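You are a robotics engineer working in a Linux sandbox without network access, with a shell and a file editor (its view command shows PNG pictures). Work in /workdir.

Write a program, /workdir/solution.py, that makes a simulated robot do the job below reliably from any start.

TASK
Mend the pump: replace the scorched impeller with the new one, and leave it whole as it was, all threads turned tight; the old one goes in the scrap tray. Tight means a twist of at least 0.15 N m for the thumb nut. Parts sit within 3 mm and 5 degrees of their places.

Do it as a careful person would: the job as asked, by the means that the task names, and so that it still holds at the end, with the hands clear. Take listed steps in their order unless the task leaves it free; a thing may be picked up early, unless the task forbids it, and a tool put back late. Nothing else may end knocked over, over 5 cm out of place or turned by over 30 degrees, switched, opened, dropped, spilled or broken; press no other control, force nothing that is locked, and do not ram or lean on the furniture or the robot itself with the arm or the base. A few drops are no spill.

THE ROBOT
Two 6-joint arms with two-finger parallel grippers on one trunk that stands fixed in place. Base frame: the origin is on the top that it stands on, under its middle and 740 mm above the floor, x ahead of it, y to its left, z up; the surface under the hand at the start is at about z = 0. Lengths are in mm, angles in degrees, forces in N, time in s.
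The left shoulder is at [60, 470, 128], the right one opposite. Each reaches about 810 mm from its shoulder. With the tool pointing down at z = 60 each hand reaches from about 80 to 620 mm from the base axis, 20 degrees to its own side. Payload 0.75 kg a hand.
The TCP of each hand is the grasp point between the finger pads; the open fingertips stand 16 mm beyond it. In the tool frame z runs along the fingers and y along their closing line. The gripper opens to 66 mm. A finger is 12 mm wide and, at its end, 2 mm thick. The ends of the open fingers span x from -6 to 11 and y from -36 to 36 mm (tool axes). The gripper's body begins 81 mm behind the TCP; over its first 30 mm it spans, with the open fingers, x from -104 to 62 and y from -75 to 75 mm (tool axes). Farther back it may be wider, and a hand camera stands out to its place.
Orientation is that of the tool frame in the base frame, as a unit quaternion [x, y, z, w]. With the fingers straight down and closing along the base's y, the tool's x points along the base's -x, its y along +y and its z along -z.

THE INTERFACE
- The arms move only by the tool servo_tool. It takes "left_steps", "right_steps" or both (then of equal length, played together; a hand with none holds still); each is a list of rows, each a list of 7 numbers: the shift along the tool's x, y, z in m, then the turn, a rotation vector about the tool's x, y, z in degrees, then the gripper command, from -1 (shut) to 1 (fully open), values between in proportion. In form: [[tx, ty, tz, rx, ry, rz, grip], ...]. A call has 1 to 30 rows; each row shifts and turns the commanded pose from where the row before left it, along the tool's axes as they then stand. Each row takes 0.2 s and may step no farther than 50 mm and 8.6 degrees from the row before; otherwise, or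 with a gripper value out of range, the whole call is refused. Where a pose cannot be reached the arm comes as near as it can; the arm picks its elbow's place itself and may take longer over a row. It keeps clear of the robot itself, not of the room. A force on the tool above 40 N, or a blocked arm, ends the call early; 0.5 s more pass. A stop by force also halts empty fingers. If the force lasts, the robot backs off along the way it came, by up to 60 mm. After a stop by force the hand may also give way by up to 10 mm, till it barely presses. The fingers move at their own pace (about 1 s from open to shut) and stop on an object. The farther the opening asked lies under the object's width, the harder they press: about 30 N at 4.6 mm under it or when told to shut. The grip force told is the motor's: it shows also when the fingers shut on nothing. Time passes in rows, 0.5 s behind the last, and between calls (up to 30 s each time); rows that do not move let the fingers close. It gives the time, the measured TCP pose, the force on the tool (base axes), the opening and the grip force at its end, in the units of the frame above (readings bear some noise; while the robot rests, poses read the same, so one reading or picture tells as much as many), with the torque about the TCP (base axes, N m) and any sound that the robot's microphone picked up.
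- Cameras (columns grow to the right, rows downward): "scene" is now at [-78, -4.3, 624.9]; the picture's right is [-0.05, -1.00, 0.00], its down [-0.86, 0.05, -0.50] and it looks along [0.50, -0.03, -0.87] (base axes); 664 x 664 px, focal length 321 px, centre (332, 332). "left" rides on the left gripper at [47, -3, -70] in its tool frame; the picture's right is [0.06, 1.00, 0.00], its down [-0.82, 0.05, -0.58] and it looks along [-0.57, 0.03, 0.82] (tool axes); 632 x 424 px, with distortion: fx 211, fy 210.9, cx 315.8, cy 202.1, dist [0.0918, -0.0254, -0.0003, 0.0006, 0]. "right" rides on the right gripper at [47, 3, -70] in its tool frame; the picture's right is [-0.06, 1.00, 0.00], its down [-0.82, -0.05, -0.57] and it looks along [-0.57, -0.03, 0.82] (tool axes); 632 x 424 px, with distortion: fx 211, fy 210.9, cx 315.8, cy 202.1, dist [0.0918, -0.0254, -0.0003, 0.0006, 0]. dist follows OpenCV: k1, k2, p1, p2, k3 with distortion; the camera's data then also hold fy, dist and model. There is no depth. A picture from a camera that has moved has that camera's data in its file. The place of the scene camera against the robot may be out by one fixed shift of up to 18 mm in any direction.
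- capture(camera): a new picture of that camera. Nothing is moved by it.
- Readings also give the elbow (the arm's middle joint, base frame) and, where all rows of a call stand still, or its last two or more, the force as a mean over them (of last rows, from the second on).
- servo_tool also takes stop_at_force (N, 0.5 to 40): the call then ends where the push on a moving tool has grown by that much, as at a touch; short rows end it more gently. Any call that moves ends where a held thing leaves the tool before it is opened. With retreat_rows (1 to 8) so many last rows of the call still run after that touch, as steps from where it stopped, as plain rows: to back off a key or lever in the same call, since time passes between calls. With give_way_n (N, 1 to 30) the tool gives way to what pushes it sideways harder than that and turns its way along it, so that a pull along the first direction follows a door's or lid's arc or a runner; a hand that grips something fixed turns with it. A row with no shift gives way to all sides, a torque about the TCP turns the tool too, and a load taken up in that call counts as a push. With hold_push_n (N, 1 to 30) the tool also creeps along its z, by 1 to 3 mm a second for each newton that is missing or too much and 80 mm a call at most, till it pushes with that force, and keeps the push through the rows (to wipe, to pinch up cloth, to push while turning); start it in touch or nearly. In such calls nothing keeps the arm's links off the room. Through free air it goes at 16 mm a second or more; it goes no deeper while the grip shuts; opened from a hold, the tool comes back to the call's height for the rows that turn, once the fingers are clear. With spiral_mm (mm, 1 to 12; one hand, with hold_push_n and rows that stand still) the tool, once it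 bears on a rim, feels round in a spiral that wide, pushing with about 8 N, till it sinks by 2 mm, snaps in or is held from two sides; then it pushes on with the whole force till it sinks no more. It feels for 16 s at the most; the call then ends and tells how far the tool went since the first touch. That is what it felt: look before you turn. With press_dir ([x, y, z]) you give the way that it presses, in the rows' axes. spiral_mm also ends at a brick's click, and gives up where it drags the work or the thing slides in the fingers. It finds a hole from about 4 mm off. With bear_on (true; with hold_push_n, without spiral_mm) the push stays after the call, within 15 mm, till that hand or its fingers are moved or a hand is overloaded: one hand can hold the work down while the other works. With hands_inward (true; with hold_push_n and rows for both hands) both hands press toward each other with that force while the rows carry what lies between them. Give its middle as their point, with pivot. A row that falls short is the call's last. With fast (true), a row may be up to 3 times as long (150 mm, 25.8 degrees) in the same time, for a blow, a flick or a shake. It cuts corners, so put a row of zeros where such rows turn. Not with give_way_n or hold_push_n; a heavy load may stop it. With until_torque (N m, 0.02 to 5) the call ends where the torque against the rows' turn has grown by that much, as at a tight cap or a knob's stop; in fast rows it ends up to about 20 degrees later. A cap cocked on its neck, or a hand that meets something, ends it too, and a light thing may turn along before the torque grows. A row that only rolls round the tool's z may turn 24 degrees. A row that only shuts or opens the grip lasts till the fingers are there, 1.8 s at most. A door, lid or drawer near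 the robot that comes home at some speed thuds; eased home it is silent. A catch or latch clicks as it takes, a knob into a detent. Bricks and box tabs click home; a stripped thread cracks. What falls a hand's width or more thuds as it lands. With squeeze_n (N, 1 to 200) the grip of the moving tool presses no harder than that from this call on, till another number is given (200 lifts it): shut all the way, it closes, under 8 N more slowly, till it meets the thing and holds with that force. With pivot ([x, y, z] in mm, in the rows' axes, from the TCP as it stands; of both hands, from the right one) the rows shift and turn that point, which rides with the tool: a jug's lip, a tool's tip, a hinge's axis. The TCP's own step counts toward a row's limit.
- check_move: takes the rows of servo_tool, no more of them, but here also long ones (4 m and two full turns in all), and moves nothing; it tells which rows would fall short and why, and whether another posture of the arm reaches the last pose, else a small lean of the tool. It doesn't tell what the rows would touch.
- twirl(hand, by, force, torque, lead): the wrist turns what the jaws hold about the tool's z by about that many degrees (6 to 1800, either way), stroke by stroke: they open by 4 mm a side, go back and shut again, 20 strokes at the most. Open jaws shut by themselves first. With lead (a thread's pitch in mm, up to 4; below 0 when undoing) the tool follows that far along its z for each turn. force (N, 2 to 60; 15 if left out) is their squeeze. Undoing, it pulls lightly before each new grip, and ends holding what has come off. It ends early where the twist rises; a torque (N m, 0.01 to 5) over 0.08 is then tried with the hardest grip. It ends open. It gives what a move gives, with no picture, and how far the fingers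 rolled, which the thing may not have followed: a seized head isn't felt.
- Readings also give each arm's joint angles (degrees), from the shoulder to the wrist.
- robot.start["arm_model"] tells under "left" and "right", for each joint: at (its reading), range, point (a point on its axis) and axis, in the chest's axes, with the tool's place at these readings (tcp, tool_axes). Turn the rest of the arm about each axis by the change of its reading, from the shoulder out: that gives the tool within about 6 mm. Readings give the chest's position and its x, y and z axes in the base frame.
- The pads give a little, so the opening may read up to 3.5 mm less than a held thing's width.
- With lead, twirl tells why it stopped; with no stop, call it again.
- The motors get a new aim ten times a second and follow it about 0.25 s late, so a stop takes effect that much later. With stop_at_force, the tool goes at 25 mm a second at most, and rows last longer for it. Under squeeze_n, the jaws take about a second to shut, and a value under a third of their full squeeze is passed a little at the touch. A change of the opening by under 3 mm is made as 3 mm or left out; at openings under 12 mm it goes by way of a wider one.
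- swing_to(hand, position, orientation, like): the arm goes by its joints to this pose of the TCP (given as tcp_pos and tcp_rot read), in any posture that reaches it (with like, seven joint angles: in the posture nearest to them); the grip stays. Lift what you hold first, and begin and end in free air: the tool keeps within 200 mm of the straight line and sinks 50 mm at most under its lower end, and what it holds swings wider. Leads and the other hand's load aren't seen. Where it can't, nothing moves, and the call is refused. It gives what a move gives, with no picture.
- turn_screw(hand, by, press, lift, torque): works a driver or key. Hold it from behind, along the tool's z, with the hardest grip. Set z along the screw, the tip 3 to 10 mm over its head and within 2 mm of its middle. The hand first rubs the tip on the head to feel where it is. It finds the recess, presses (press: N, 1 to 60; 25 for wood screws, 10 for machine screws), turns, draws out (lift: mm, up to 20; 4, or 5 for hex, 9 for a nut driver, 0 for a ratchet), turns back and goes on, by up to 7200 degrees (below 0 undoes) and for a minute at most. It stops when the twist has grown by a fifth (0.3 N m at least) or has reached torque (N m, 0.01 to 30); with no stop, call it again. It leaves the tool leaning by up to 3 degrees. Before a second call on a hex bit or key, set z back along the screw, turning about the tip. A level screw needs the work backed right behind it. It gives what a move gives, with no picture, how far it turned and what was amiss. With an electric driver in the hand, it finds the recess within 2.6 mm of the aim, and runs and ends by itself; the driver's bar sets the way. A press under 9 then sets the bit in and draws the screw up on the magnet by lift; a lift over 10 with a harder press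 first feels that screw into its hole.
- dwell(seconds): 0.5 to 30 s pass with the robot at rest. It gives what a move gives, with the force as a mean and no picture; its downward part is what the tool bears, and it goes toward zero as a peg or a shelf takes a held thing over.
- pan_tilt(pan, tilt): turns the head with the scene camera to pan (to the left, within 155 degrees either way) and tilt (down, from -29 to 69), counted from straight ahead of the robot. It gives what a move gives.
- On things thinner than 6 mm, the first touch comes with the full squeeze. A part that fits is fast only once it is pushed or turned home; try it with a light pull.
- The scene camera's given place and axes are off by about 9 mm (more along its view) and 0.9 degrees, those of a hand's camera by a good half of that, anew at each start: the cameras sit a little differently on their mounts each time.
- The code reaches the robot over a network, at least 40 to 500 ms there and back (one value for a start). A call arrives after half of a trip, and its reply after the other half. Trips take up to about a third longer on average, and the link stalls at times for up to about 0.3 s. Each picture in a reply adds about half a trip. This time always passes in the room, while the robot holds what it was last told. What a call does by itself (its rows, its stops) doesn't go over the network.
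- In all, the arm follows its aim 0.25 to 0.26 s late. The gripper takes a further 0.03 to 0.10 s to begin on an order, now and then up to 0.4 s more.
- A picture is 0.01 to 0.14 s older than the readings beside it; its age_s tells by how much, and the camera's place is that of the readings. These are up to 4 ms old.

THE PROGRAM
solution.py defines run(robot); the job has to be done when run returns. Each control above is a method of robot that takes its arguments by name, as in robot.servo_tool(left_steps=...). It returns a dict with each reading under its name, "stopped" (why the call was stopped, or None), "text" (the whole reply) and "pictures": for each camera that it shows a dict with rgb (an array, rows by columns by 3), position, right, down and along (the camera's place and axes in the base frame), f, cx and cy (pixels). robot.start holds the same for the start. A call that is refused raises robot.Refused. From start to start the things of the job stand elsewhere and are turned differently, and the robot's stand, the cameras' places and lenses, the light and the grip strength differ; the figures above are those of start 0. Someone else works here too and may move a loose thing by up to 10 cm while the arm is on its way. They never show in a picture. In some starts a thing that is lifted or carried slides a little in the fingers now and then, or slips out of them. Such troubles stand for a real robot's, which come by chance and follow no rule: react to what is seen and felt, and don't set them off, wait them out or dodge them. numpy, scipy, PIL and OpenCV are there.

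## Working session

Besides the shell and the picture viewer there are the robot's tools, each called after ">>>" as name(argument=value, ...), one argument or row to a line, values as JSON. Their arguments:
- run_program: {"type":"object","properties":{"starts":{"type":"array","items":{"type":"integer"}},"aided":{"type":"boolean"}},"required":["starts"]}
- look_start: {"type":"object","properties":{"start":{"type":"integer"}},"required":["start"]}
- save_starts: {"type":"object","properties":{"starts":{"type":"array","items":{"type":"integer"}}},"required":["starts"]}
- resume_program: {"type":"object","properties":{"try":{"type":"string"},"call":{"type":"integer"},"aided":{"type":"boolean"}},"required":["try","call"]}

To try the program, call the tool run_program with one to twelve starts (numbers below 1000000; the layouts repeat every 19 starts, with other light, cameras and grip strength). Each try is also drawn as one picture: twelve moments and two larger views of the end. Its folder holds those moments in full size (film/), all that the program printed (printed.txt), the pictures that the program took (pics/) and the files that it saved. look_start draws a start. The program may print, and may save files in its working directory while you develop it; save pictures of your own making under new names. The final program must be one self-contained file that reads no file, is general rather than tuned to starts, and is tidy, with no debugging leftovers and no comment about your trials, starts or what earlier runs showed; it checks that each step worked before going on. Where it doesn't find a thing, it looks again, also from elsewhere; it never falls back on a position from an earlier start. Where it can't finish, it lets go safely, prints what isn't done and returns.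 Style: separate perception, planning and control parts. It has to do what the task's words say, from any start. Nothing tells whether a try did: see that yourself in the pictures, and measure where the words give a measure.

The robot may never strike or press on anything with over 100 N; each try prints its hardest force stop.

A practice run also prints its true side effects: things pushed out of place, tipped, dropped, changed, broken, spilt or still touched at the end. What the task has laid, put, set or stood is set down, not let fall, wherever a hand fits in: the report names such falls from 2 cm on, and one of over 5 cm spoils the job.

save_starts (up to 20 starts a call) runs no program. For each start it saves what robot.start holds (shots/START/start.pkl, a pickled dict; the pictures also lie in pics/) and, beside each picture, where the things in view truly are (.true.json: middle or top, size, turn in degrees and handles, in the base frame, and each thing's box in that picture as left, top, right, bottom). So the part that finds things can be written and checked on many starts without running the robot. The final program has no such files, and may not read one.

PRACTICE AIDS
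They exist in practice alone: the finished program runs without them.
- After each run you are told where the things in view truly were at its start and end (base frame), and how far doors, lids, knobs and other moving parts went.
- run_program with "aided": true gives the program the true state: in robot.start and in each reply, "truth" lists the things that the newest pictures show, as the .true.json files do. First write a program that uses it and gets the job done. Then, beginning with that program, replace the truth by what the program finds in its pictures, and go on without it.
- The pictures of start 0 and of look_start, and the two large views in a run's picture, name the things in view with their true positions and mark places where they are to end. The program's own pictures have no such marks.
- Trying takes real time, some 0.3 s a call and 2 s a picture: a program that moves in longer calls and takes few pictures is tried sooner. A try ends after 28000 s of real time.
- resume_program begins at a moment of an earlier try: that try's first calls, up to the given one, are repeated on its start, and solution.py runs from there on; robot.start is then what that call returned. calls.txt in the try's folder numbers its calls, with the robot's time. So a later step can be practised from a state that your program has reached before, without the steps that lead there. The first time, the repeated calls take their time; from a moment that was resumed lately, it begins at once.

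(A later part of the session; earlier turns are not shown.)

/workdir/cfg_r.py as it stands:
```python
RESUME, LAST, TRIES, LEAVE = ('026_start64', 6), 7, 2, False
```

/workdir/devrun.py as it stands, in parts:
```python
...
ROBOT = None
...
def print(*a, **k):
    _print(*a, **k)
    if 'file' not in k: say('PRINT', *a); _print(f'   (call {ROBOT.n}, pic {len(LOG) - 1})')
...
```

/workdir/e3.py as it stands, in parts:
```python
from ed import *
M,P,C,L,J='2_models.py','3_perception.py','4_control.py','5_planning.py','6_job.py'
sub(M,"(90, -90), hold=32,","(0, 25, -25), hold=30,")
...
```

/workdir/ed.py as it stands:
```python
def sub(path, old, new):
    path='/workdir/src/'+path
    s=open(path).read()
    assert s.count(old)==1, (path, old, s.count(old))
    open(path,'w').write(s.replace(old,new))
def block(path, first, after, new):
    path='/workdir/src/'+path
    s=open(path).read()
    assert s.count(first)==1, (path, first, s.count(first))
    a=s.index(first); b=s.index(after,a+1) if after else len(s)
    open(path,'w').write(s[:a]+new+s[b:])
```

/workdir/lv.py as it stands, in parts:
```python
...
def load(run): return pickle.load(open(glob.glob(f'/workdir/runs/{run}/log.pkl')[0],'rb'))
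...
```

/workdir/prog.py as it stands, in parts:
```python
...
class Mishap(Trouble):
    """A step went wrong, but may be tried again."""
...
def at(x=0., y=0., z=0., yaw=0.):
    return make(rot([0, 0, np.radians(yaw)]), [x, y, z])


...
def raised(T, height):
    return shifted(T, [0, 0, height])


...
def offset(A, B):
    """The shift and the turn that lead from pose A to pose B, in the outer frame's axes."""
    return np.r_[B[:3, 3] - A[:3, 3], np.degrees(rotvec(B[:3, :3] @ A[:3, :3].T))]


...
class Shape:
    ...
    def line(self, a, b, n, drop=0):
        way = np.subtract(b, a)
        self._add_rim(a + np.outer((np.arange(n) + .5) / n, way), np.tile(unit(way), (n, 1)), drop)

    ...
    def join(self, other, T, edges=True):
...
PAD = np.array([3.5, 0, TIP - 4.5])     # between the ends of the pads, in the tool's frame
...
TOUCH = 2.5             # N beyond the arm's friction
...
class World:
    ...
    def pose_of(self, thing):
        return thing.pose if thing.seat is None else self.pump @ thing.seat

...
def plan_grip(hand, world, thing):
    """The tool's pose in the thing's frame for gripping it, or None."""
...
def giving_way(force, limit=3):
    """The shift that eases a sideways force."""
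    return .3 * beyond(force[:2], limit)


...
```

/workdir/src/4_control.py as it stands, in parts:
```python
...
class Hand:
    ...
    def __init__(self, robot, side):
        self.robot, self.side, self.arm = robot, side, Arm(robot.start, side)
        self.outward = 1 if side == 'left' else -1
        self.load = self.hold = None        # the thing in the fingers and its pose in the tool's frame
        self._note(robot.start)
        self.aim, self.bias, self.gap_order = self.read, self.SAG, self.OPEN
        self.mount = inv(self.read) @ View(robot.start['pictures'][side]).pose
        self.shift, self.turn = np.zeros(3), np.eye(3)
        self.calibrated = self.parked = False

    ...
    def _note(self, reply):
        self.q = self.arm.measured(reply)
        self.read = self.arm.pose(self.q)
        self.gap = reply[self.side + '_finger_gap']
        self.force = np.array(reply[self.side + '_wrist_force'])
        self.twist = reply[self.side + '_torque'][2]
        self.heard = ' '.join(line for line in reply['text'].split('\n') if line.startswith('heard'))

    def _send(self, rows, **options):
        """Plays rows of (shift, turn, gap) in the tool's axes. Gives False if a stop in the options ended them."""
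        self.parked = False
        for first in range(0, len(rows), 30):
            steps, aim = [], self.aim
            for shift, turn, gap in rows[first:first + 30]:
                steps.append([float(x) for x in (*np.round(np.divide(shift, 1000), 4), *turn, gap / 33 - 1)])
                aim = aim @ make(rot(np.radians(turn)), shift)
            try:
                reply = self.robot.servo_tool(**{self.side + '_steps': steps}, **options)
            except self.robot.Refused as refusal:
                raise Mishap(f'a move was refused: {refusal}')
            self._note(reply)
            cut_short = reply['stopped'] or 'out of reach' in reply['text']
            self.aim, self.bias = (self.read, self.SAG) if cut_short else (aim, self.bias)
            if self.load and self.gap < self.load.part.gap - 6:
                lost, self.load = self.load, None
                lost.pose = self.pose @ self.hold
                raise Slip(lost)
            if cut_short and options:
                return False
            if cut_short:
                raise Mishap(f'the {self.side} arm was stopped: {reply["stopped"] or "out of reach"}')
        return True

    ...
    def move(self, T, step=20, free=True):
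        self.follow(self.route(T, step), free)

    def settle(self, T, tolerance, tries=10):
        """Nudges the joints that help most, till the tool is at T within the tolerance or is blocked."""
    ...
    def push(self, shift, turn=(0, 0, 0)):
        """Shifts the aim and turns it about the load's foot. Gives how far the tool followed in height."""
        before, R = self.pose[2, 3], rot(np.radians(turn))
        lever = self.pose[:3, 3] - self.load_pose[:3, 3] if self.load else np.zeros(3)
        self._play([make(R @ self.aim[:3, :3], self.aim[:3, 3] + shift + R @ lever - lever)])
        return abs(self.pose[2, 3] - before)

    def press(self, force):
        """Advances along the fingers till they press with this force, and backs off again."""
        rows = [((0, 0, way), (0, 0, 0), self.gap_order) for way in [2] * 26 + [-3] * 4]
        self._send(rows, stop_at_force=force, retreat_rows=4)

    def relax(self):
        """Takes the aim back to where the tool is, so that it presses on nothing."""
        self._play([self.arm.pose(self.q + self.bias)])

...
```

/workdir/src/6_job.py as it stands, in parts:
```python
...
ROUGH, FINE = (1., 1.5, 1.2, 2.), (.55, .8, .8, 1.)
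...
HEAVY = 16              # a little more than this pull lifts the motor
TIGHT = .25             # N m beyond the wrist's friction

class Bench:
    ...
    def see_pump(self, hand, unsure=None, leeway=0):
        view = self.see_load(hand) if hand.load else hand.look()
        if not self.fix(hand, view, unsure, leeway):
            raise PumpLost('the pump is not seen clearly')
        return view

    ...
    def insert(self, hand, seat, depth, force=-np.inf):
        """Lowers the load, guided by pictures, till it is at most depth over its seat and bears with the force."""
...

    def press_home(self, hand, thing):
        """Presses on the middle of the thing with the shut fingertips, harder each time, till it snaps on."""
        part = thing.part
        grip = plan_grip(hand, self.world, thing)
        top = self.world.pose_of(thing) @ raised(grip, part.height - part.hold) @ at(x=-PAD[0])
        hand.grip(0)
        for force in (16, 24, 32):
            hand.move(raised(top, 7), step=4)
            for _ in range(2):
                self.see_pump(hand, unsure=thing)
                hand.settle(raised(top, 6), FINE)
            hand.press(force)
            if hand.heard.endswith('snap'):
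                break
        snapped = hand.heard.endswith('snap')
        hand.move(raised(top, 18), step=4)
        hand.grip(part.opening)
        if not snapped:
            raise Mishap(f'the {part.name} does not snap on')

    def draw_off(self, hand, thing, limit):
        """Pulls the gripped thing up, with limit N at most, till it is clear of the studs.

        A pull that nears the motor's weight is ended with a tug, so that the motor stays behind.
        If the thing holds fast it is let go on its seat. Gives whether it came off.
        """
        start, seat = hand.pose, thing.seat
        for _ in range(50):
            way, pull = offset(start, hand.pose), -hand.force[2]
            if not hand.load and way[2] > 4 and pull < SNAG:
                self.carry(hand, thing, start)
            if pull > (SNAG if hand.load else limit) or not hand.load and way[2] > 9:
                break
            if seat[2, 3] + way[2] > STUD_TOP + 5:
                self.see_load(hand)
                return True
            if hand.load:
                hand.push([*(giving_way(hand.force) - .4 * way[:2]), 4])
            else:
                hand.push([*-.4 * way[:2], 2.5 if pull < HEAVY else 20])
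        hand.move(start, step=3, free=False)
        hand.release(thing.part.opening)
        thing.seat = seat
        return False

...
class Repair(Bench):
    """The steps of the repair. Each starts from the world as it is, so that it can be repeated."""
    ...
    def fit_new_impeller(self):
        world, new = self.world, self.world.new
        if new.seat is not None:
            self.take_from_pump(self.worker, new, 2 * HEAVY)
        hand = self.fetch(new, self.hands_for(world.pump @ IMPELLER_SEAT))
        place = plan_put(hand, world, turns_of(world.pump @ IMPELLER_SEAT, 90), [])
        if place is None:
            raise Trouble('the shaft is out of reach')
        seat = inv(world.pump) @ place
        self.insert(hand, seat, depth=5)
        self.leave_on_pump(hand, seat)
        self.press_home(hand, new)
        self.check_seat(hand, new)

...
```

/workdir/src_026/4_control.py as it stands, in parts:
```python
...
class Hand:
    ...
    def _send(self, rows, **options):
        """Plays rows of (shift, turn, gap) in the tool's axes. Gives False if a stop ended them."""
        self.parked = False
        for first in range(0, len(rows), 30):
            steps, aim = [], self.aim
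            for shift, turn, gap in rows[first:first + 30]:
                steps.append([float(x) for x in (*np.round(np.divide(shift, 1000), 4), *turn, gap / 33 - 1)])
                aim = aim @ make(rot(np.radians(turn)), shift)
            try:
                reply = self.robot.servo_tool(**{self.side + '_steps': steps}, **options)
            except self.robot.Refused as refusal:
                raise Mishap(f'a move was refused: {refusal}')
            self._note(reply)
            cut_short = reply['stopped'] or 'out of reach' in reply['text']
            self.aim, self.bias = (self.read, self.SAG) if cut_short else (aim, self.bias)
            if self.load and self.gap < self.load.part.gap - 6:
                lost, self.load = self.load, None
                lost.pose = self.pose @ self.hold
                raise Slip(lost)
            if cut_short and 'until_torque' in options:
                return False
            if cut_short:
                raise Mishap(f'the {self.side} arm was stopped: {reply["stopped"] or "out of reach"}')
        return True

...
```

```bash
cd /workdir; cat > t31.py <<'E'
import glob, lv, numpy as np
from prog import *
np.set_printoptions(precision=2, suppress=True, linewidth=200)
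for d in sorted(glob.glob('runs/02[2-9]*')):
    try: L = lv.load(d[5:])
    except Exception as e: continue
    for i, l in enumerate(L):
        for f in l['fits']:
            if f['kind'] == 'track' and f['name'] == 'new impeller' and ('leave_on_pump' in l['where'] or 'check_seat' in l['where']):
                t = [t for t in l['truth'] or [] if 'new' in t['name']]
                print(d[5:], l['cam'], i, offset(f['ref'], f['pose']), round(f['share'], 2), t and t[0]['centre'][2])
E
python t31.py
```

```text
022_start22 right 109 [-0.26 -0.04  0.65 -0.15  0.56  0.06] 0.88 98.0
022_start23 left 123 [-0.22 -0.06  0.58 -0.03  0.4  -0.6 ] 0.94 98.0
022_start27 left 122 [-0.17 -0.04  0.57 -0.06  0.46 -0.56] 0.93 98.0
022_start28 left 112 [-0.11 -0.03  0.27 -0.05  0.36  0.01] 0.92 98.0
022_start29 left 144 [-0.32 -0.07  0.9  -0.05  0.33  0.24] 0.9 98.0
022_start33 left 99 [ 0.02  0.09  0.2   0.18 -0.18 -0.22] 0.94 98.0
022_start36 left 140 [-0.28 -0.09  1.25 -0.32  0.18  0.34] 0.95 98.0
022_start37 left 110 [-0.16  0.1  -0.33 -0.02 -0.36  0.31] 0.97 98.0
023_start40 right 101 [-0.02 -0.06  2.2   0.54 -0.2  -0.27] 0.91 99.0
023_start40 right 127 [ 0.11 -0.14  0.72  0.84 -0.1  -0.43] 0.91 98.0
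023_start41 right 102 [ 0.36 -0.03 -0.52 -0.19 -0.18 -0.47] 0.88 98.0
023_start44 right 104 [ 0.01 -0.15 -0.01  0.11  0.08 -0.32] 0.9 98.0
023_start45 left 110 [-0.81 -0.01 -1.24  0.14  0.57 -0.46] 0.91 98.0
023_start46 left 110 [ 0.15  0.06  0.29 -0.39 -0.69 -0.32] 0.87 98.0
023_start49 left 105 [-0.36  0.01 -0.63  0.09  0.23 -0.03] 0.94 98.0
023_start51 left 115 [-0.01  0.03  0.59 -0.4  -0.4   0.04] 0.86 98.0
023_start53 left 115 [ 0.28  0.18 -0.44 -0.27 -0.41  0.4 ] 0.9 98.0
026_start55 left 102 [ 0.14 -0.   -0.2  -0.15 -0.69  0.01] 0.9 98.0
026_start56 left 119 [-0.17 -0.29  0.38 -0.31  0.24 -2.71] 0.66 99.0
026_start57 left 104 [-0.04 -0.77 -1.44 -0.87  0.21 -0.23] 0.91 98.0
026_start58 right 103 [ 0.17  0.38  0.97  0.28  0.06 -0.27] 0.87 99.0
026_start59 right 105 [-0.02  0.02  0.37  0.39 -0.19 -0.24] 0.92 98.0
026_start60 right 99 [ 0.31 -0.02 -0.67 -0.25 -0.38 -0.13] 0.93 98.0
026_start61 left 108 [ 0.11  0.03  0.03 -0.17 -0.56 -0.53] 0.89 98.0
026_start62 left 126 [-0.29 -0.04  1.5  -0.53 -0.51  4.4 ] 0.8 99.0
026_start63 right 100 [ 0.03 -0.38 -0.79 -0.35 -0.06  0.1 ] 0.88 98.0
026_start65 left 103 [ 0.1   0.01 -0.18 -0.16 -0.44 -0.48] 0.86 98.0
026_start66 left 150 [ 0.19 -0.05  0.73 -0.2  -0.43  0.37] 0.71 99.0
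027_start64 left 22 [-0.14  0.02 -0.19 -0.03  0.13  2.34] 0.9 98.0
027_start64 left 47 [-0.18  0.04 -0.26 -0.01  0.32  1.68] 0.88 98.0
```

```bash
cd /workdir; grep -h "heard" runs/*/trace.txt | grep REPLY | sed -E 's/.*REPLY//' | sort | uniq -c | sort -rn | head -20; cat > e1.py <<'E'
from ed import *
block('4_control.py', '''    def press(self, force):''', '''    def relax(self):''', '')
sub('4_control.py', "if cut_short and options:", "if cut_short and 'until_torque' in options:")
sub('4_control.py', "Gives False if a stop in the options ended them.", "Gives False if a stop on torque ended them.")
sub('4_control.py', "        self.heard = ' '.join(line for line in reply['text'].split('\\n') if line.startswith('heard'))", "        self.heard += ''.join(line for line in reply['text'].split('\\n') if line.startswith('heard'))")
sub('4_control.py', "        self._note(robot.start)\n", "        self.heard = ''\n        self._note(robot.start)\n")
block('6_job.py', "    def press_home(self, hand, thing):", "    def draw_off(self", '''    def press_home(self, hand, thing):
        """Presses straight on the middle of the thing, with the shut fingertips, till it is heard to snap on."""
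        def snapped():
            return hand.heard.rfind('snap') > hand.heard.rfind('pop')

        part = thing.part
        grip = plan_grip(hand, self.world, thing)
        top = self.world.pose_of(thing) @ raised(grip, part.height - part.hold) @ at(x=-PAD[0])
        hand.grip(0)
        for height in (9, 2.5):
            hand.move(raised(top, height), step=4)
            self.see_pump(hand, unsure=thing)
            hand.settle(raised(top, height), FINE)
        for _ in range(30):
            miss = offset(hand.pose, top)
            if snapped() or hand.force[2] > PRESS or miss[2] > 5:
                break
            sideways = giving_way(hand.force, 1) if hand.force[2] > 2 * TOUCH else .7 * miss[:2]
            hand.push([*sideways, -2.5], .5 * miss[3:])
        hand.relax()
        hand.move(raised(top, 12), step=4, free=False)
        hand.grip(part.opening)
        if not snapped():
            raise Mishap(f'the {part.name} does not snap on')

''')
sub('6_job.py', "TIGHT = .25", "PRESS = 32              # more than any push fit takes\nTIGHT = .25")
sub('6_job.py', "        self.insert(hand, seat, depth=5)\n", "        hand.heard = ''\n        self.insert(hand, seat, depth=5)\n")
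E
python e1.py; sed -i '/spy(Hand, .press.,/d' devrun.py
cat > xp.py <<'E'
# dev check: after the new impeller is on, pull it off again and fit it again
_fit = Repair.fit_new_impeller
def fit_new_impeller(self):
    for i in range(REPEAT):
        _fit(self); print('fitted', [t['centre'] for t in ROBOT.truth if 'new' in t['name']])
Repair.fit_new_impeller = fit_new_impeller
REPEAT = 3
E
./mk.sh devrun.py cfg_r.py xp.py
```

```text
     42  None ['heard: pop']
     30  None ['heard: snap']
      4  None ['heard: thud']
      1  stopped in row 9 (right hand): the held thing left the tool; the commanded pose is now the measured one ['heard: thud', 'stopped in row 9 (right hand): the held thing left the tool; the commanded pose is now the measured one']
      1  stopped in row 9 (left hand): the held thing left the tool; the commanded pose is now the measured one ['heard: thud', 'stopped in row 9 (left hand): the held thing left the tool; the commanded pose is now the measured one']
```

>>> resume_program(
  try="026_start64",
  call=303,
  aided=true,
)

```text
start 64: the program ran to its end; ended at 810 s after 232 calls; force stops 0; side effects: none; picture: runs/030_start64/film.png
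truly, at the start (base frame, mm): pump housing middle [273.0, 20.0, 113.0], turned -90.0 degrees; new impeller middle [240.0, 134.0, 20.0], turned -135.0 degrees; thumb nut middle [327.0, 20.0, 118.0], turned -90.0 degrees; thumb nut middle [259.0, 64.0, 118.0], turned -90.0 degrees; thumb nut middle [259.0, -23.0, 118.0], turned -90.0 degrees; pump scrap top [281.0, -195.0, 15.0], turned -90.0 degrees; scrap tray middle [281.0, -195.0, 25.0], turned -90.0 degrees; pump motor middle [280.0, 20.0, 67.0], turned -90.0 degrees; pump job board middle [341.0, 20.0, 17.0], turned -90.0 degrees; pump leaflet middle [613.0, -257.0, 133.0], turned -90.0 degrees
truly, at the end (base frame, mm): pump housing middle [368.0, 181.0, 39.0], turned -58.0 degrees; new impeller middle [275.0, 25.0, 98.0], turned -91.0 degrees; thumb nut middle [424.0, 53.0, 18.0], turned 130.0 degrees; thumb nut middle [256.0, 216.0, 18.0], turned -162.0 degrees; thumb nut middle [282.0, 275.0, 18.0], turned -166.0 degrees; scorched impeller middle [283.0, -193.0, 24.0], turned -91.0 degrees; pump scrap top [281.0, -195.0, 15.0], turned -90.0 degrees; pump motor middle [276.0, 25.0, 67.0], turned -91.0 degrees; pump job board middle [341.0, 20.0, 17.0], turned -90.0 degrees; scrap tray middle [281.0, -195.0, 25.0], turned -90.0 degrees; pump leaflet middle [613.0, -257.0, 133.0], turned -90.0 degrees
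6 fit the new impeller call 303 | fitted [[276.0, 18.0, 98.0]]
   (call 378, pic 20)
fitted [[275.0, 21.0, 98.0]]
   (call 457, pic 39)
fitted [[275.0, 25.0, 98.0]]
   (call 535, pic 58)
DONE 809.5 227
   (call 535, pic 58)
```

```bash
cd /workdir; cat > ph.sh <<'E'
#!/bin/bash
awk '/PRESS_HOME/{p=1} /PRINT|=====|RECOVER/{if(p) print; p=0} p' runs/$1/trace.txt | grep -v "^\S* \S* \S*     " | sed -E 's/ +/ /g; s/ t[0-9]+ p[0-9]+//; s/ j \[.*//; s/gap 0.0//' | cut -c1-140
E
chmod +x ph.sh; ./ph.sh 030_start64
```

```text
[350] PRESS_HOME
[351] roll 1 (0, 0) True twist 0.02 l tip [272. 14.92 142.46] F[ 0.5 -2.2 -1.3] 
[352] follow 7 l tip [270.53 16.17 117.54] F[ 0.3 -1.7 2.2]  err [ 0.04 -0.24 2.24]
[356] settle 3 [ 0.1 -0.32 0.2 -0.28 -0.2 0.04] [ 0.1 0.6 -1. ]
[357] follow 2 l tip [271.23 16.41 110.2 ] F[ 1.9 -1.4 1.3]  err [ 0.8 -0.02 1.4 ]
[360] settle 2 [ 0.09 0.42 0.65 -0.28 0.18 -0.01] [-0.1 1.7 -0.1]
[361] push [-0.06 -0.29 -2.5 ] [ 0.14 -0.09 0. ] l tip [270.69 15.97 109.54] F[ 1.2 -1.4 0.6] 
[362] push [-0.2 0.31 -2.5 ] [ 0.24 -0.04 0.01] l tip [270.99 15.51 109.46] F[ 0.1 -0.2 0.1] 
[363] push [-0.41 0.6 -2.5 ] [ 0.31 -0.03 0.01] l tip [271.34 15.18 108.36] F[ 0.3 -0.5 1.1] 
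[364] push [-0.62 0.82 -2.5 ] [0.36 0.04 0.01] l tip [270.81 16.04 106.97] F[ 2.5 -2.7 8.9] 
[365] push [ 0.45 -0.51 -2.5 ] [ 0.25 -0.01 0.01] l tip [270.8 15.94 106.96] F[-0.8 0.3 5.2] 
[366] push [ 0. 0. -2.5] [0.2 0.15 0.01] l tip [270.82 15.85 106.87] F[ 0.5 -0.2 10.2] 
[367] push [ 0. 0. -2.5] [0.2 0.17 0.02] l tip [270.81 15.87 106.86] F[ 0.6 1.8 10.5] 
[368] push [ 0. 0.24 -2.5 ] [0.21 0.17 0.02] l tip [270.78 15.88 106.76] F[-0.5 3. 10.6] 
[369] push [ 0. 0.6 -2.5] [0.21 0.15 0.01] l tip [270.78 15.88 106.76] F[ 0.3 2. 10.9] 
[370] push [ 0. 0.3 -2.5] [0.21 0.15 0.01] l tip [270.78 15.78 106.76] F[-0.5 1.9 17. ] 
[371] push [ 0. 0.27 -2.5 ] [0.22 0.15 0.01] l tip [270.76 15.82 106.66] F[-1.4 2.2 17.4] 
[372] push [-0.12 0.36 -2.5 ] [0.26 0.08 0.01] l tip [270.85 15.85 106.65] F[-0.7 2.6 19. ] 
[373] push [ 0. 0.48 -2.5 ] [ 0.28 0.08 -0.02] l tip [270.79 15.84 106.56] F[-4.5 4.7 18. ] 
[374] REPLY None ['heard: snap']
[374] push [-1.05 1.11 -2.5 ] [0.26 0.12 0.02] l tip [270.8 15.92 105.66] F[ 1.2 -1.2 23.1] 
[376] follow 4 l tip [270.43 15.38 119.07] F[-0.1 0.8 -2.5]  err [-0.03 -1.08 0.77]
[377] roll 1 (0, 52) True twist -0.01 l tip [270.03 15.21 122.18] F[-1.1 1.9 -1.6] gap 52.2
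[378] PRINT fitted [[276.0, 18.0, 98.0]]
[434] PRESS_HOME
[435] roll 1 (0, 0) True twist 0.02 l tip [271.16 16.78 144.08] F[ 1.3 -2.6 0.4] 
[436] follow 8 l tip [270.34 16.65 115.75] F[ 2.9 -5.3 1. ]  err [-0.1 0.09 0.45]
[438] settle 1 [ 0.2 0.46 0.53 -0.01 -0.13 0.09] [ 0.3 0.4 -1.6]
[439] follow 2 l tip [270.59 16.03 111.32] F[ 1.1 -0.8 1.8]  err [ 0.18 -0.43 2.52]
[443] settle 3 [ 0.45 0.27 -0.12 0.29 -0.07 -0.02] [-0.9 2.8 0.1]
[444] push [-0.32 -0.19 -2.5 ] [-0.14 0.03 0.01] l tip [271.13 15.39 108.87] F[-0.3 -0.5 0.4] 
[445] push [-0.46 0.79 -2.5 ] [0.05 0.08 0.02] l tip [271.53 14.75 107.08] F[ 0.8 -2.1 11.6] 
[446] push [ 0. -0.33 -2.5 ] [0.16 0.1 0.03] l tip [271.57 14.63 107.08] F[-0.5 -0.1 13.1] 
[447] push [ 0. 0. -2.5] [0.18 0.13 0.01] l tip [271.56 14.62 107.06] F[-0.5 1.9 11.9] 
[448] push [ 0. 0.27 -2.5 ] [0.22 0.13 0. ] l tip [271.66 14.61 106.97] F[-0.7 1.9 15.6] 
[449] push [ 0. 0.27 -2.5 ] [0.24 0.14 0. ] l tip [271.62 14.58 106.98] F[ 0.6 2.8 15.8] 
[450] push [ 0. 0.54 -2.5 ] [ 0.28 0.07 -0.02] l tip [271.72 14.58 106.96] F[-0.9 2.1 19.3] 
[451] push [ 0. 0.33 -2.5 ] [ 0.3 0.08 -0.03] l tip [271.74 14.52 106.87] F[-2.4 2.9 17.7] 
[452] push [-0.42 0.57 -2.5 ] [ 0.33 0.08 -0.03] l tip [271.74 14.52 106.87] F[-1.7 2.1 19.8] 
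[453] REPLY None ['heard: snap']
[453] push [-0.21 0.33 -2.5 ] [ 0.33 0.08 -0.03] l tip [271.47 14.77 105.78] F[-0.7 0.3 22.9] 
[455] follow 4 l tip [269.61 15.87 115.97] F[-0.4 0.1 -2.4]  err [-0.83 -0.66 -2.33]
[456] roll 1 (0, 52) True twist 0.01 l tip [270.05 14.42 119.07] F[ 0. -2. -0.9] gap 51.5
[457] PRINT fitted [[275.0, 21.0, 98.0]]
[508] PRESS_HOME
[509] roll 1 (0, 0) True twist 0.02 l tip [272.72 15.92 144.07] F[ 0.2 -1.7 -0.5] 
[510] follow 8 l tip [271.28 16.06 118.26] F[ 0.1 -1.1 0.9]  err [ 0.82 -0.44 2.96]
[513] settle 2 [ 0.12 0.15 -0.18 -0.2 0.04 0.06] [-2. 1.9 -0.9]
[514] follow 2 l tip [270.36 16.6 110.22] F[ 1.6 -1.3 2.6]  err [-0.07 0.15 1.42]
[517] settle 2 [-0.21 -0.32 0.44 -0.28 -0.01 0.11] [-0.6 0.1 -0.8]
[518] push [ 0.15 0.22 -2.5 ] [ 0.14 0.01 -0.05] l tip [271.16 14.52 109.43] F[ 1.3 -2. -0.1] 
[519] push [-0.47 1.27 -2.5 ] [ 0.37 0.1 -0.06] l tip [270.94 15.2 108.33] F[ 2.1 -2.7 0.6] 
[520] push [-0.33 0.83 -2.5 ] [ 0.29 0.08 -0.06] l tip [270.61 16.12 107.33] F[0.1 0.9 0.5] 
[521] push [-0.12 0.22 -2.5 ] [ 0.2 0.03 -0.07] l tip [270.62 16.21 107.34] F[ 0.8 -0.6 4.7] 
[522] push [-0.12 0.16 -2.5 ] [ 0.19 0.03 -0.07] l tip [270.84 15.86 107.24] F[ 1.9 -2.4 10.6] 
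[523] push [ 0.27 -0.42 -2.5 ] [ 0.3 0.08 -0.07] l tip [270.92 15.78 107.23] F[-1. -0.3 9.9] 
[524] push [ 0. 0. -2.5] [0.28 0.18 0.05] l tip [270.92 15.78 107.13] F[0.7 0.2 9.7] 
[525] push [ 0. 0. -2.5] [0.27 0.18 0.05] l tip [270.79 16.01 107.12] F[-2.2 1.8 7.1] 
[526] push [-0.36 0.24 -2.5 ] [0.21 0.14 0.04] l tip [270.78 16.17 107.02] F[-0.2 1.3 11.3] 
[527] push [ 0. 0.09 -2.5 ] [0.17 0.13 0.01] l tip [270.89 16.02 107.03] F[-0.2 1.9 13. ] 
[528] push [ 0. 0.27 -2.5 ] [0.21 0.14 0.01] l tip [270.91 15.71 106.92] F[-0.2 1.3 19.8] 
[529] push [ 0. 0.09 -2.5 ] [0.23 0.17 0.05] l tip [270.9 15.68 106.93] F[-1.7 3. 18.3] 
[530] push [-0.21 0.6 -2.5 ] [0.25 0.15 0.04] l tip [270.92 15.68 106.84] F[-1.8 2.5 20.9] 
[531] REPLY None ['heard: snap']
[531] push [-0.24 0.45 -2.5 ] [0.24 0.17 0.05] l tip [270.56 15.99 105.94] F[-1.7 2.6 21.8] 
[533] follow 4 l tip [270.33 15.58 116.83] F[-0.7 1.2 -2.4]  err [-0.1 -0.91 -1.47]
[534] roll 1 (0, 52) True twist 0.02 l tip [271.04 15.45 120.62] F[ 1.4 -3.3 -0.3] gap 52.0
[535] PRINT fitted [[275.0, 25.0, 98.0]]
```

```bash
cd /workdir; cat > e1.py <<'E'
from ed import *
sub('6_job.py', "            if snapped() or hand.force[2] > PRESS or miss[2] > 5:", "            if snapped() or miss[2] > 5:")
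sub('6_job.py', "hand.push([*sideways, -2.5], .5 * miss[3:])", "hand.push([*sideways, -2.5 if hand.force[2] < PRESS else 0], .5 * miss[3:])")
E
python e1.py; cat runs/026_start59/printed.txt; ./tr.sh 026_start59 503 600 175 | sed -E 's/ +/ /g' | cut -c1-150
```

```text
0 find the pump call 0 | FAULT [('drop', 8, 0.6)]
1 take off nut 1 call 11 | 2 take off nut 2 call 77 | 3 take off nut 3 call 153 | 4 take off the housing call 226 | 5 put the scorched impeller in the tray call 275 | 6 fit the new impeller call 316 | 7 put the housing back call 443 | 8 tighten nut 1 call 503 | the thumb nut slipped out of the fingers; trying again
   (call 527, pic 133)
the thumb nut slipped out of the fingers; trying again
   (call 551, pic 140)
the thumb nut is no longer between the fingers; trying again
   (call 564, pic 144)
the nut is not seen on its stud; trying again
   (call 615, pic 163)
the nut is not seen on its stud; trying again
   (call 624, pic 165)
GIVING UP the nut is not seen on its stud
   (call 632, pic 167)
[503 t710 p129] pump 0 0.79 103 [ 0.4 -1.93 -0.76 -1.66 0.14 0.1 ]
[503 t710 p129] track housing 0.73 230 [-0.19 0.5 0.63 -0.04 -0.34 -0. ]
[503 t710 p129] ===== 8 tighten nut 1 p housing [272.0, -132.0, 113.0] y-90.0 t0; impeller [277.0, -133.0, 98.0] y180.0 t0; thumb nut [427.0, -92.0, 1
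[503 t710 p129] PICK_UP
[503 t710 p129] ENGAGE
[503 t710 p129] REST
[504 t712 p129] roll 1 (0, 32) True twist 0.02 r tip [ 276.43 -131.52 176.53] F[-0.3 0.5 -0.9] gap 32.0
[505 t715 p129] follow 10 r tip [429.15 -93.38 58.45] F[-3.9 -4.3 0.2] gap 32.0 err [1.72 1.39 0.25] j [45. 38. 61. 2. 81. 84.]
[506 t715 p130] track thumb nut 0.93 66 [-0.01 0.01 0.04 -0.03 -0.02 -0. ]
[506 t715 p130] find thumb nut 0.93 66 [427.54 -91.6 12.2 -0.03 -0.02 4.59]
[506 t715 p130] colour 0.86
[506 t715 p130] CLOSE_IN
[507 t718 p130] follow 7 r tip [427.46 -92.76 31.83] F[0.8 1. 1.6] gap 32.0 err [ 0.03 -1.17 -0.37] j [45. 40. 65. 2. 77. 85.]
[510 t720 p130] settle 3 [-0.51 -0.67 -0.75 0.18 0.49 -0.03] [-2.3 -1.3 -0.9]
[511 t720 p131] track thumb nut 0.83 59 [ 0.44 0.5 -0.49 0.14 0.08 -0. ]
[511 t720 p131] track thumb nut 0.83 59 [ 0.02 -0. -0.05 0. 0. -0. ]
[512 t722 p131] follow 4 r tip [428.32 -90.56 19.84] F[1.6 0.6 2. ] gap 32.0 err [0.35 0.51 3.39] j [45. 40. 65. 2. 75. 85.]
[519 t728 p131] settle 7 [-0.27 -0.3 0.4 -0.08 0.44 -0. ] [-2.1 -1. -0.8]
[521 t729 p132] track thumb nut 0.85 60 [ 0.09 -0.09 0.01 -0.15 -0.45 -0.01]
[521 t729 p132] track thumb nut 0.83 59 [-0.09 0.07 0.22 -0.01 -0.01 -0. ]
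[522 t730 p132] roll 1 (0, 0) True twist 0.01 r tip [427.93 -91.57 16.83] F[1.2 0.7 5.5] gap 21.8
[523 t732 p132] follow 5 r tip [426.43 -93.4 37.54] F[-0.2 -0.6 -2.2] gap 21.8 err [-1.31 -1.62 -9.29] j [45. 40. 63. 2. 79. 85.]
[524 t732 p133] track thumb nut 0.8 40 [-0.15 -0.24 -0.34 0.5 0.19 -0.01]
[524 t732 p133] INSERT
[525 t735 p133] follow 9 r tip [ 365.4 -118.05 138.06] F[-0.3 -0.3 -2.4] gap 21.8 err [ 0.18 -0.19 -3.88] j [48. 22. 73. 1. 86. 36.]
[525 t735 p133] INJECT ('drop', 8, 0.6) [ 365.14 -118.07 132.76]
[526 t736 p133] REPLY None ['heard: thud']
[526 t736 p133] roll 1 (0, 26.3) True twist -0.03 r tip [ 364.85 -117.59 139.26] F[-0.4 0.3 -1.4] gap 26.6
[527 t738 p133] PRINT the thumb nut slipped out of the fingers; trying again
[527 t738 p133] RECOVER
[529 t739 p133] roll 1 (0, 26.3) True twist -0.01 r tip [ 365.3 -117.05 141.64] F[-0.8 -0.1 -1. ] gap 25.9
[530 t742 p133] follow 12 r tip [ 365.56 -117.56 186.84] F[-3. -3.3 -2.6] gap 25.9 err [ 0.27 -0.5 0.2 ] j [49. 22. 64. 1. 95. 36.]
[530 t742 p133] PICK_UP
[530 t742 p133] ENGAGE
[530 t742 p133] REST
[531 t745 p133] roll 1 (0, 32) True twist 0.0 r tip [ 364.85 -118.13 187.15] F[-1.7 -1.8 -1. ] gap 32.0
[533 t752 p133] follow 30 r tip [ 364.9 -117.91 58.04] F[1.4 1.8 1.5] gap 32.0 err [ 0.17 -0.58 1.04] j [ 48. 25. 84. 2. 71. -117.]
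[534 t752 p134] find thumb nut 0.68 68 [ 355.56 -234.21 26.84 -23.43 -178.3 1.45]
[534 t752 p134] colour 0.62
[534 t752 p134] ENGAGE
[534 t752 p134] REST
[535 t762 p134] follow 15 r tip [ 378.99 -244.28 47.97] F[1. 0.5 0. ] gap 32.0 err [ 0.79 2.54 -0.19] j [ 17. 36. 84. 35. 98. -139.]
[536 t762 p135] find thumb nut 0.79 73 [ 360. -232.94 25.76 126.97 -126.91 2.42]
[536 t762 p135] colour 0.39
[536 t762 p135] SEARCH
[536 t762 p135] REST
[536 t762 p135] REST
[537 t769 p135] follow 24 r tip [ 266.41 -391.18 233.12] F[ 0.7 0.3 -2.1] gap 32.0 err [-3.79 -1.35 3.12] j [ 19. -26. 111. 1. 95. 19.]
[538 t769 p136] ENGAGE
[538 t769 p136] REST
[539 t772 p136] follow 12 r tip [ 350.87 -237.74 89.64] F[-2.9 -2.7 -0.7] gap 32.0 err [-0.66 -0.91 -1.76] j [ 38. 7. 105. 1. 69. 38.]
[540 t772 p137] track thumb nut 0.94 68 [ 0.01 -0. -0.03 -0.01 -0.03 -0. ]
[540 t772 p137] find thumb nut 0.94 68 [ 359.42 -235.27 6.18 0.04 -0.01 -172.17]
[540 t772 p137] colour 0.83
[540 t772 p137] ENGAGE
[540 t772 p137] REST
[541 t774 p137] follow 4 r tip [ 360.01 -237.8 52.04] F[-3.4 -1.2 -0.5] gap 32.0 err [ 0.72 -2.49 -0.14] j [ 37. 11. 107. 2. 63. 59.]
[542 t774 p138] track thumb nut 0.87 62 [ 0.02 0. -0.01 -0.03 -0.06 -0. ]
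[542 t774 p138] find thumb nut 0.87 62 [ 359.03 -234.74 6.59 -0.09 0.03 165.69]
[542 t774 p138] colour 0.85
[542 t774 p138] CLOSE_IN
[543 t778 p138] follow 7 r tip [ 358.94 -233.86 26.33] F[1. 0.1 0.9] gap 32.0 err [-0.07 0.96 -0.25] j [ 38. 14. 109. 1. 58. 52.]
[543 t778 p138] settle 0 [-0.07 0.96 -0.25 -0.32 -0. -0.25] [1. 0.1 0.9]
[544 t778 p139] track thumb nut 0.83 59 [-0.24 0.16 0.83 -0.17 -0.67 -0. ]
[544 t778 p139] track thumb nut 0.83 59 [-0.03 0.01 0.1 -0.02 -0.06 -0. ]
[545 t780 p139] follow 4 r tip [ 358.82 -233.69 12.24] F[0.9 0.9 1.3] gap 32.0 err [ 0.22 0.87 -0.07] j [ 37. 15. 110. 2. 56. 52.]
[547 t781 p139] settle 2 [ 0.34 0.3 -0.37 -0.26 0.05 0.06] [1. 1.3 0.3]
[549 t782 p140] track thumb nut 0.79 56 [-0.41 -0.2 -0.02 -0.19 0.09 -0. ]
[549 t782 p140] track thumb nut 0.79 56 [-0. -0. 0. -0.01 0.01 -0. ]
[550 t783 p140] roll 1 (0, 0) True twist -0.03 r tip [ 359. -234.61 11.96] F[1. 1.2 1.2] gap 21.8
[551 t785 p140] REPLY stopped in row 6 (right hand): the held thing left the tool; the commanded pose is now the measured one ['stopped in row 6 (righ
[551 t785 p140] PRINT the thumb nut slipped out of the fingers; trying again
[551 t785 p140] RECOVER
[553 t787 p140] roll 1 (0, 10.0) True twist -0.01 r tip [ 358.42 -235.18 42.45] F[ 0. -1.3 -1.3] gap 9.9
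[554 t790 p140] follow 12 r tip [ 357.13 -235.58 88.12] F[-0.5 -0.9 -3. ] gap 9.9 err [-1.34 -0.43 0.67] j [ 37. 8. 104. 1. 69. 51.]
[554 t790 p140] PICK_UP
[554 t790 p140] ENGAGE
[554 t790 p140] REST
[555 t792 p140] roll 1 (0, 32) True twist 0.03 r tip [ 357.31 -235.34 89.75] F[ 1.4 0.2 -1.4] gap 32.0
[556 t793 p140] follow 2 r tip [ 356.8 -233.88 58.65] F[0.9 0.4 2.2] gap 32.0 err [-0.89 1.36 1.65] j [ 38. 10. 107. 2. 63. 52.]
[557 t793 p141] find thumb nut 0.81 79 [ 357.83 -234.95 24.9 -46.29 172.71 0.98]
[557 t793 p141] colour 0.84
[557 t793 p141] ENGAGE
[557 t793 p141] REST
[558 t805 p141] follow 29 r tip [ 375.71 -253.4 46.89] F[0.2 0.6 0.7] gap 32.0 err [-0.11 0.09 0.54] j [ 12. 30. 97. 42. 88. -138.]
[559 t805 p142] find thumb nut 0.71 65 [ 359.41 -233.76 25.94 172.82 46.35 -0.33]
[559 t805 p142] colour 0.56
[559 t805 p142] CLOSE_IN
[560 t811 p142] follow 7 r tip [ 363.4 -237.45 31.28] F[0.3 0. 0.7] gap 32.0 err [-0.26 0.45 0.69] j [ 15. 30. 98. 42. 85. -136.]
[560 t811 p142] settle 0 [-0.26 0.45 0.69 0.25 -0.18 -0.03] [0.3 0. 0.7]
[561 t811 p143] track thumb nut 0.53 48 [ 0.25 -0.35 0.71 -1.3 0.06 -0. ]
[562 t813 p143] follow 4 r tip [ 355.54 -230.12 22.02] F[1.1 0.1 1.3] gap 32.0 err [-0.1 0.24 0.74] j [ 17. 31. 100. 42. 83. -136.]
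[562 t813 p143] settle 0 [-0.1 0.24 0.74 0.15 -0.1 0.13] [1.1 0.1 1.3]
[564 t814 p144] track thumb nut 0.47 42 [-0.29 0.03 0.27 0.73 0.07 -0. ]
[564 t814 p144] PRINT the thumb nut is no longer between the fingers; trying again
[564 t814 p144] RECOVER
[566 t816 p144] roll 1 (0, 42.0) True twist -0.05 r tip [ 355.43 -230.23 22. ] F[-0.5 -0.1 0.1] gap 41.9
[567 t819 p144] follow 12 r tip [ 355.26 -230.91 66.4 ] F[-0.4 0.1 -2.7] gap 41.9 err [-0.17 -0.68 -0.61] j [ 17. 26. 98. 42. 88. -132.]
[567 t819 p144] PICK_UP
[567 t819 p144] ENGAGE
[567 t819 p144] REST
[568 t823 p144] roll 1 (0, 32) True twist -0.06 r tip [ 356. -231.3 67.8] F[-0.1 1.3 -1.9] gap 32.0
[569 t826 p144] follow 9 r tip [ 380.1 -229.26 51.41] F[-3.9 -2.8 0.4] gap 32.0 err [ 0.28 -1.52 -0.46] j [ 31. 44. 64. 11. 113. -162.]
[570 t826 p145] find thumb nut 0.91 83 [ 357.8 -234.31 25.92 -109.34 -142.76 2.55]
[570 t826 p145] colour 0.26
[570 t826 p145] find thumb nut 0.89 48 [ 274.42 -557.1 35.65 -45.45 169.67 14.15]
[570 t826 p145] colour 0.0
[570 t826 p145] SEARCH
[570 t826 p145] REST
[570 t826 p145] REST
[571 t833 p145] follow 27 r tip [ 268.2 -390.29 231.66] F[ 0.7 1.1 -1.4] gap 32.0 err [-2.01 -0.36 1.65] j [ 20. -26. 111. 1. 95. 20.]
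[572 t833 p146] ENGAGE
[572 t833 p146] REST
[573 t837 p146] follow 12 r tip [ 350.91 -238.74 90.14] F[-3.7 -3.3 -0.8] gap 32.0 err [-0.49 -0.48 -1.26] j [ 38. 7. 105. 1. 69. 37.]
[574 t837 p147] track thumb nut 0.99 70 [ 0. 0.01 -0. -0.01 -0.02 -0. ]
[574 t837 p147] find thumb nut 0.99 70 [ 358.29 -235.51 6.62 0.03 -0.02 -172.24]
[574 t837 p147] colour 0.84
[574 t837 p147] ENGAGE
[574 t837 p147] REST
[575 t841 p147] follow 12 r tip [ 358.84 -235.64 51.05] F[-3.2 -1.5 -0.9] gap 32.0 err [ 0.56 -0.15 -1.57] j [ 37. 11. 107. 2. 62. 119.]
[576 t841 p148] track thumb nut 0.79 57 [-0. 0.02 0.08 -0.04 -0.02 -0. ]
[576 t841 p148] find thumb nut 0.79 57 [ 357.52 -234.75 7.84 -0.05 0.02 85.08]
[576 t841 p148] colour 0.81
[576 t841 p148] CLOSE_IN
[577 t844 p148] follow 6 r tip [ 356.78 -234. 28.46] F[ 1.5 -0.3 1.3] gap 32.0 err [-0.79 0.77 0.62] j [ 38. 13. 109. 1. 58. 117.]
[578 t845 p148] settle 1 [-0.89 -0.23 -0.18 -0.14 -0.09 0.07] [-0.3 -0.7 -0.9]
[579 t845 p149] track thumb nut 0.65 46 [-0.42 -0.18 -0.56 -0.21 0.15 0. ]
[579 t845 p149] track thumb nut 0.65 46 [ 0. 0.02 0.03 -0.01 -0. -0. ]
[580 t847 p149] follow 4 r tip [ 358.05 -233.94 12.82] F[0.6 1.2 0.8] gap 32.0 err [0.92 0.9 0.71] j [ 37. 15. 110. 2. 55. 117.]
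[581 t848 p149] settle 1 [ 0.33 -0.2 0.24 -0.08 0.26 -0.03] [-1.5 -2.7 1.4]
[583 t848 p150] track thumb nut 0.54 38 [ 0.07 -0.26 -0.14 -1.16 -0.82 0. ]
[583 t848 p150] track thumb nut 0.52 37 [-0.02 0.1 0.23 -0.02 -0.02 -0. ]
[584 t850 p150] roll 1 (0, 0) True twist -0.01 r tip [ 357.47 -235.07 12.45] F[ 0.2 -0.1 -0.2] gap 21.8
[585 t851 p150] follow 5 r tip [ 357.91 -235.47 42.24] F[-0.1 0.1 -2.3] gap 21.8 err [ 0.45 -0.39 -0.21] j [ 37. 12. 108. 2. 61. 116.]
[586 t851 p151] track thumb nut 0.71 35 [ 0.39 -0.19 -0.1 -0.18 0.51 -0. ]
[586 t851 p151] INSERT
[587 t857 p151] follow 21 r tip [ 325.93 -133.53 149.76] F[0.4 1.5 1.8] gap 21.8 err [-1.01 -0.33 -0.4 ] j [51. 14. 83. 1. 83. 5.]
[588 t857 p152] track thumb nut 0.69 33 [-0.23 0.01 -0.19 -0.07 1.62 -0.01]
[588 t857 p152] pump 40 0.81 232 [ 0.52 1.72 0.65 -0.06 -0.54 -0.18]
[588 t857 p152] load [ 47.74 -2.2 143.32] tilt 2.0 err [-0.7 -1.1 -4.7]
[593 t861 p152] settle 5 [ 0.49 0.43 0.41 0.16 -0.1 0.01] [1.5 1.7 0.4]
[594 t861 p153] track thumb nut 0.67 32 [-0.09 -0.08 0.14 -0.12 0.19 0. ]
[594 t861 p153] pump 0 0.75 220 [-0.45 0.09 -0.34 0.06 0.16 0.1 ]
[594 t861 p153] load [ 48.49 0.4 144.03] tilt 0.1 err [-0.2 -0.6 -4. ]
[595 t864 p153] follow 7 r tip [ 326.66 -132.1 138.93] F[0.5 0.9 0.7] gap 21.8 err [-0.33 0.9 1.72] j [52. 14. 86. 0. 79. 6.]
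[596 t864 p154] track thumb nut 0.73 35 [ 0.17 0.14 -0.19 0.12 -0.45 -0. ]
[596 t864 p154] pump 0 0.77 209 [ 0.02 0.83 0.22 0.12 -0.07 -0.05]
[596 t864 p154] load [ 47.92 0.59 133.26] tilt 0.3 err [ 0.2 -0.4 -4.7]
[597 t865 p154] push [ 0.03 -0.29 -3. ] [-0. -0. -0.] r tip [ 326.73 -132.86 136.14] F[0.1 0.2 1.1] gap 21.8
[598 t865 p155] track thumb nut 0.73 35 [ 0.04 0.03 -0.02 0.13 -0.11 0. ]
[598 t865 p155] pump 0 0.76 203 [-0.03 -0.63 -0.06 -0.05 0.01 0.01]
[598 t865 p155] load [ 47.89 0.85 130.8 ] tilt 0.5 err [ 0.1 -1.2 -4.2]
[599 t866 p155] push [ 0.04 -0.43 -3. ] [-0. -0. -0.] r tip [ 326.63 -132.28 132.55] F[0.8 0.5 1.8] gap 21.8
[600 t866 p156] track thumb nut 0.65 31 [-0.05 -0.01 -0. 0.07 0.18 0. ]
[600 t866 p156] track thumb nut 0.67 32 [-0.27 0.29 0.15 2.52 1.2 0.02]
[600 t866 p156] track thumb nut 0.69 34 [ 0.54 0.8 7.43 12.48 -12.65 -0.05]
[600 t866 p156] pump 0 0.77 197 [ 0.18 0.34 -0.3 0.06 -0.05 -0.02]
[600 t866 p156] load [ 48.35 1.58 129.83] tilt 18.2 err [-0.9 -1. -2.5]
```

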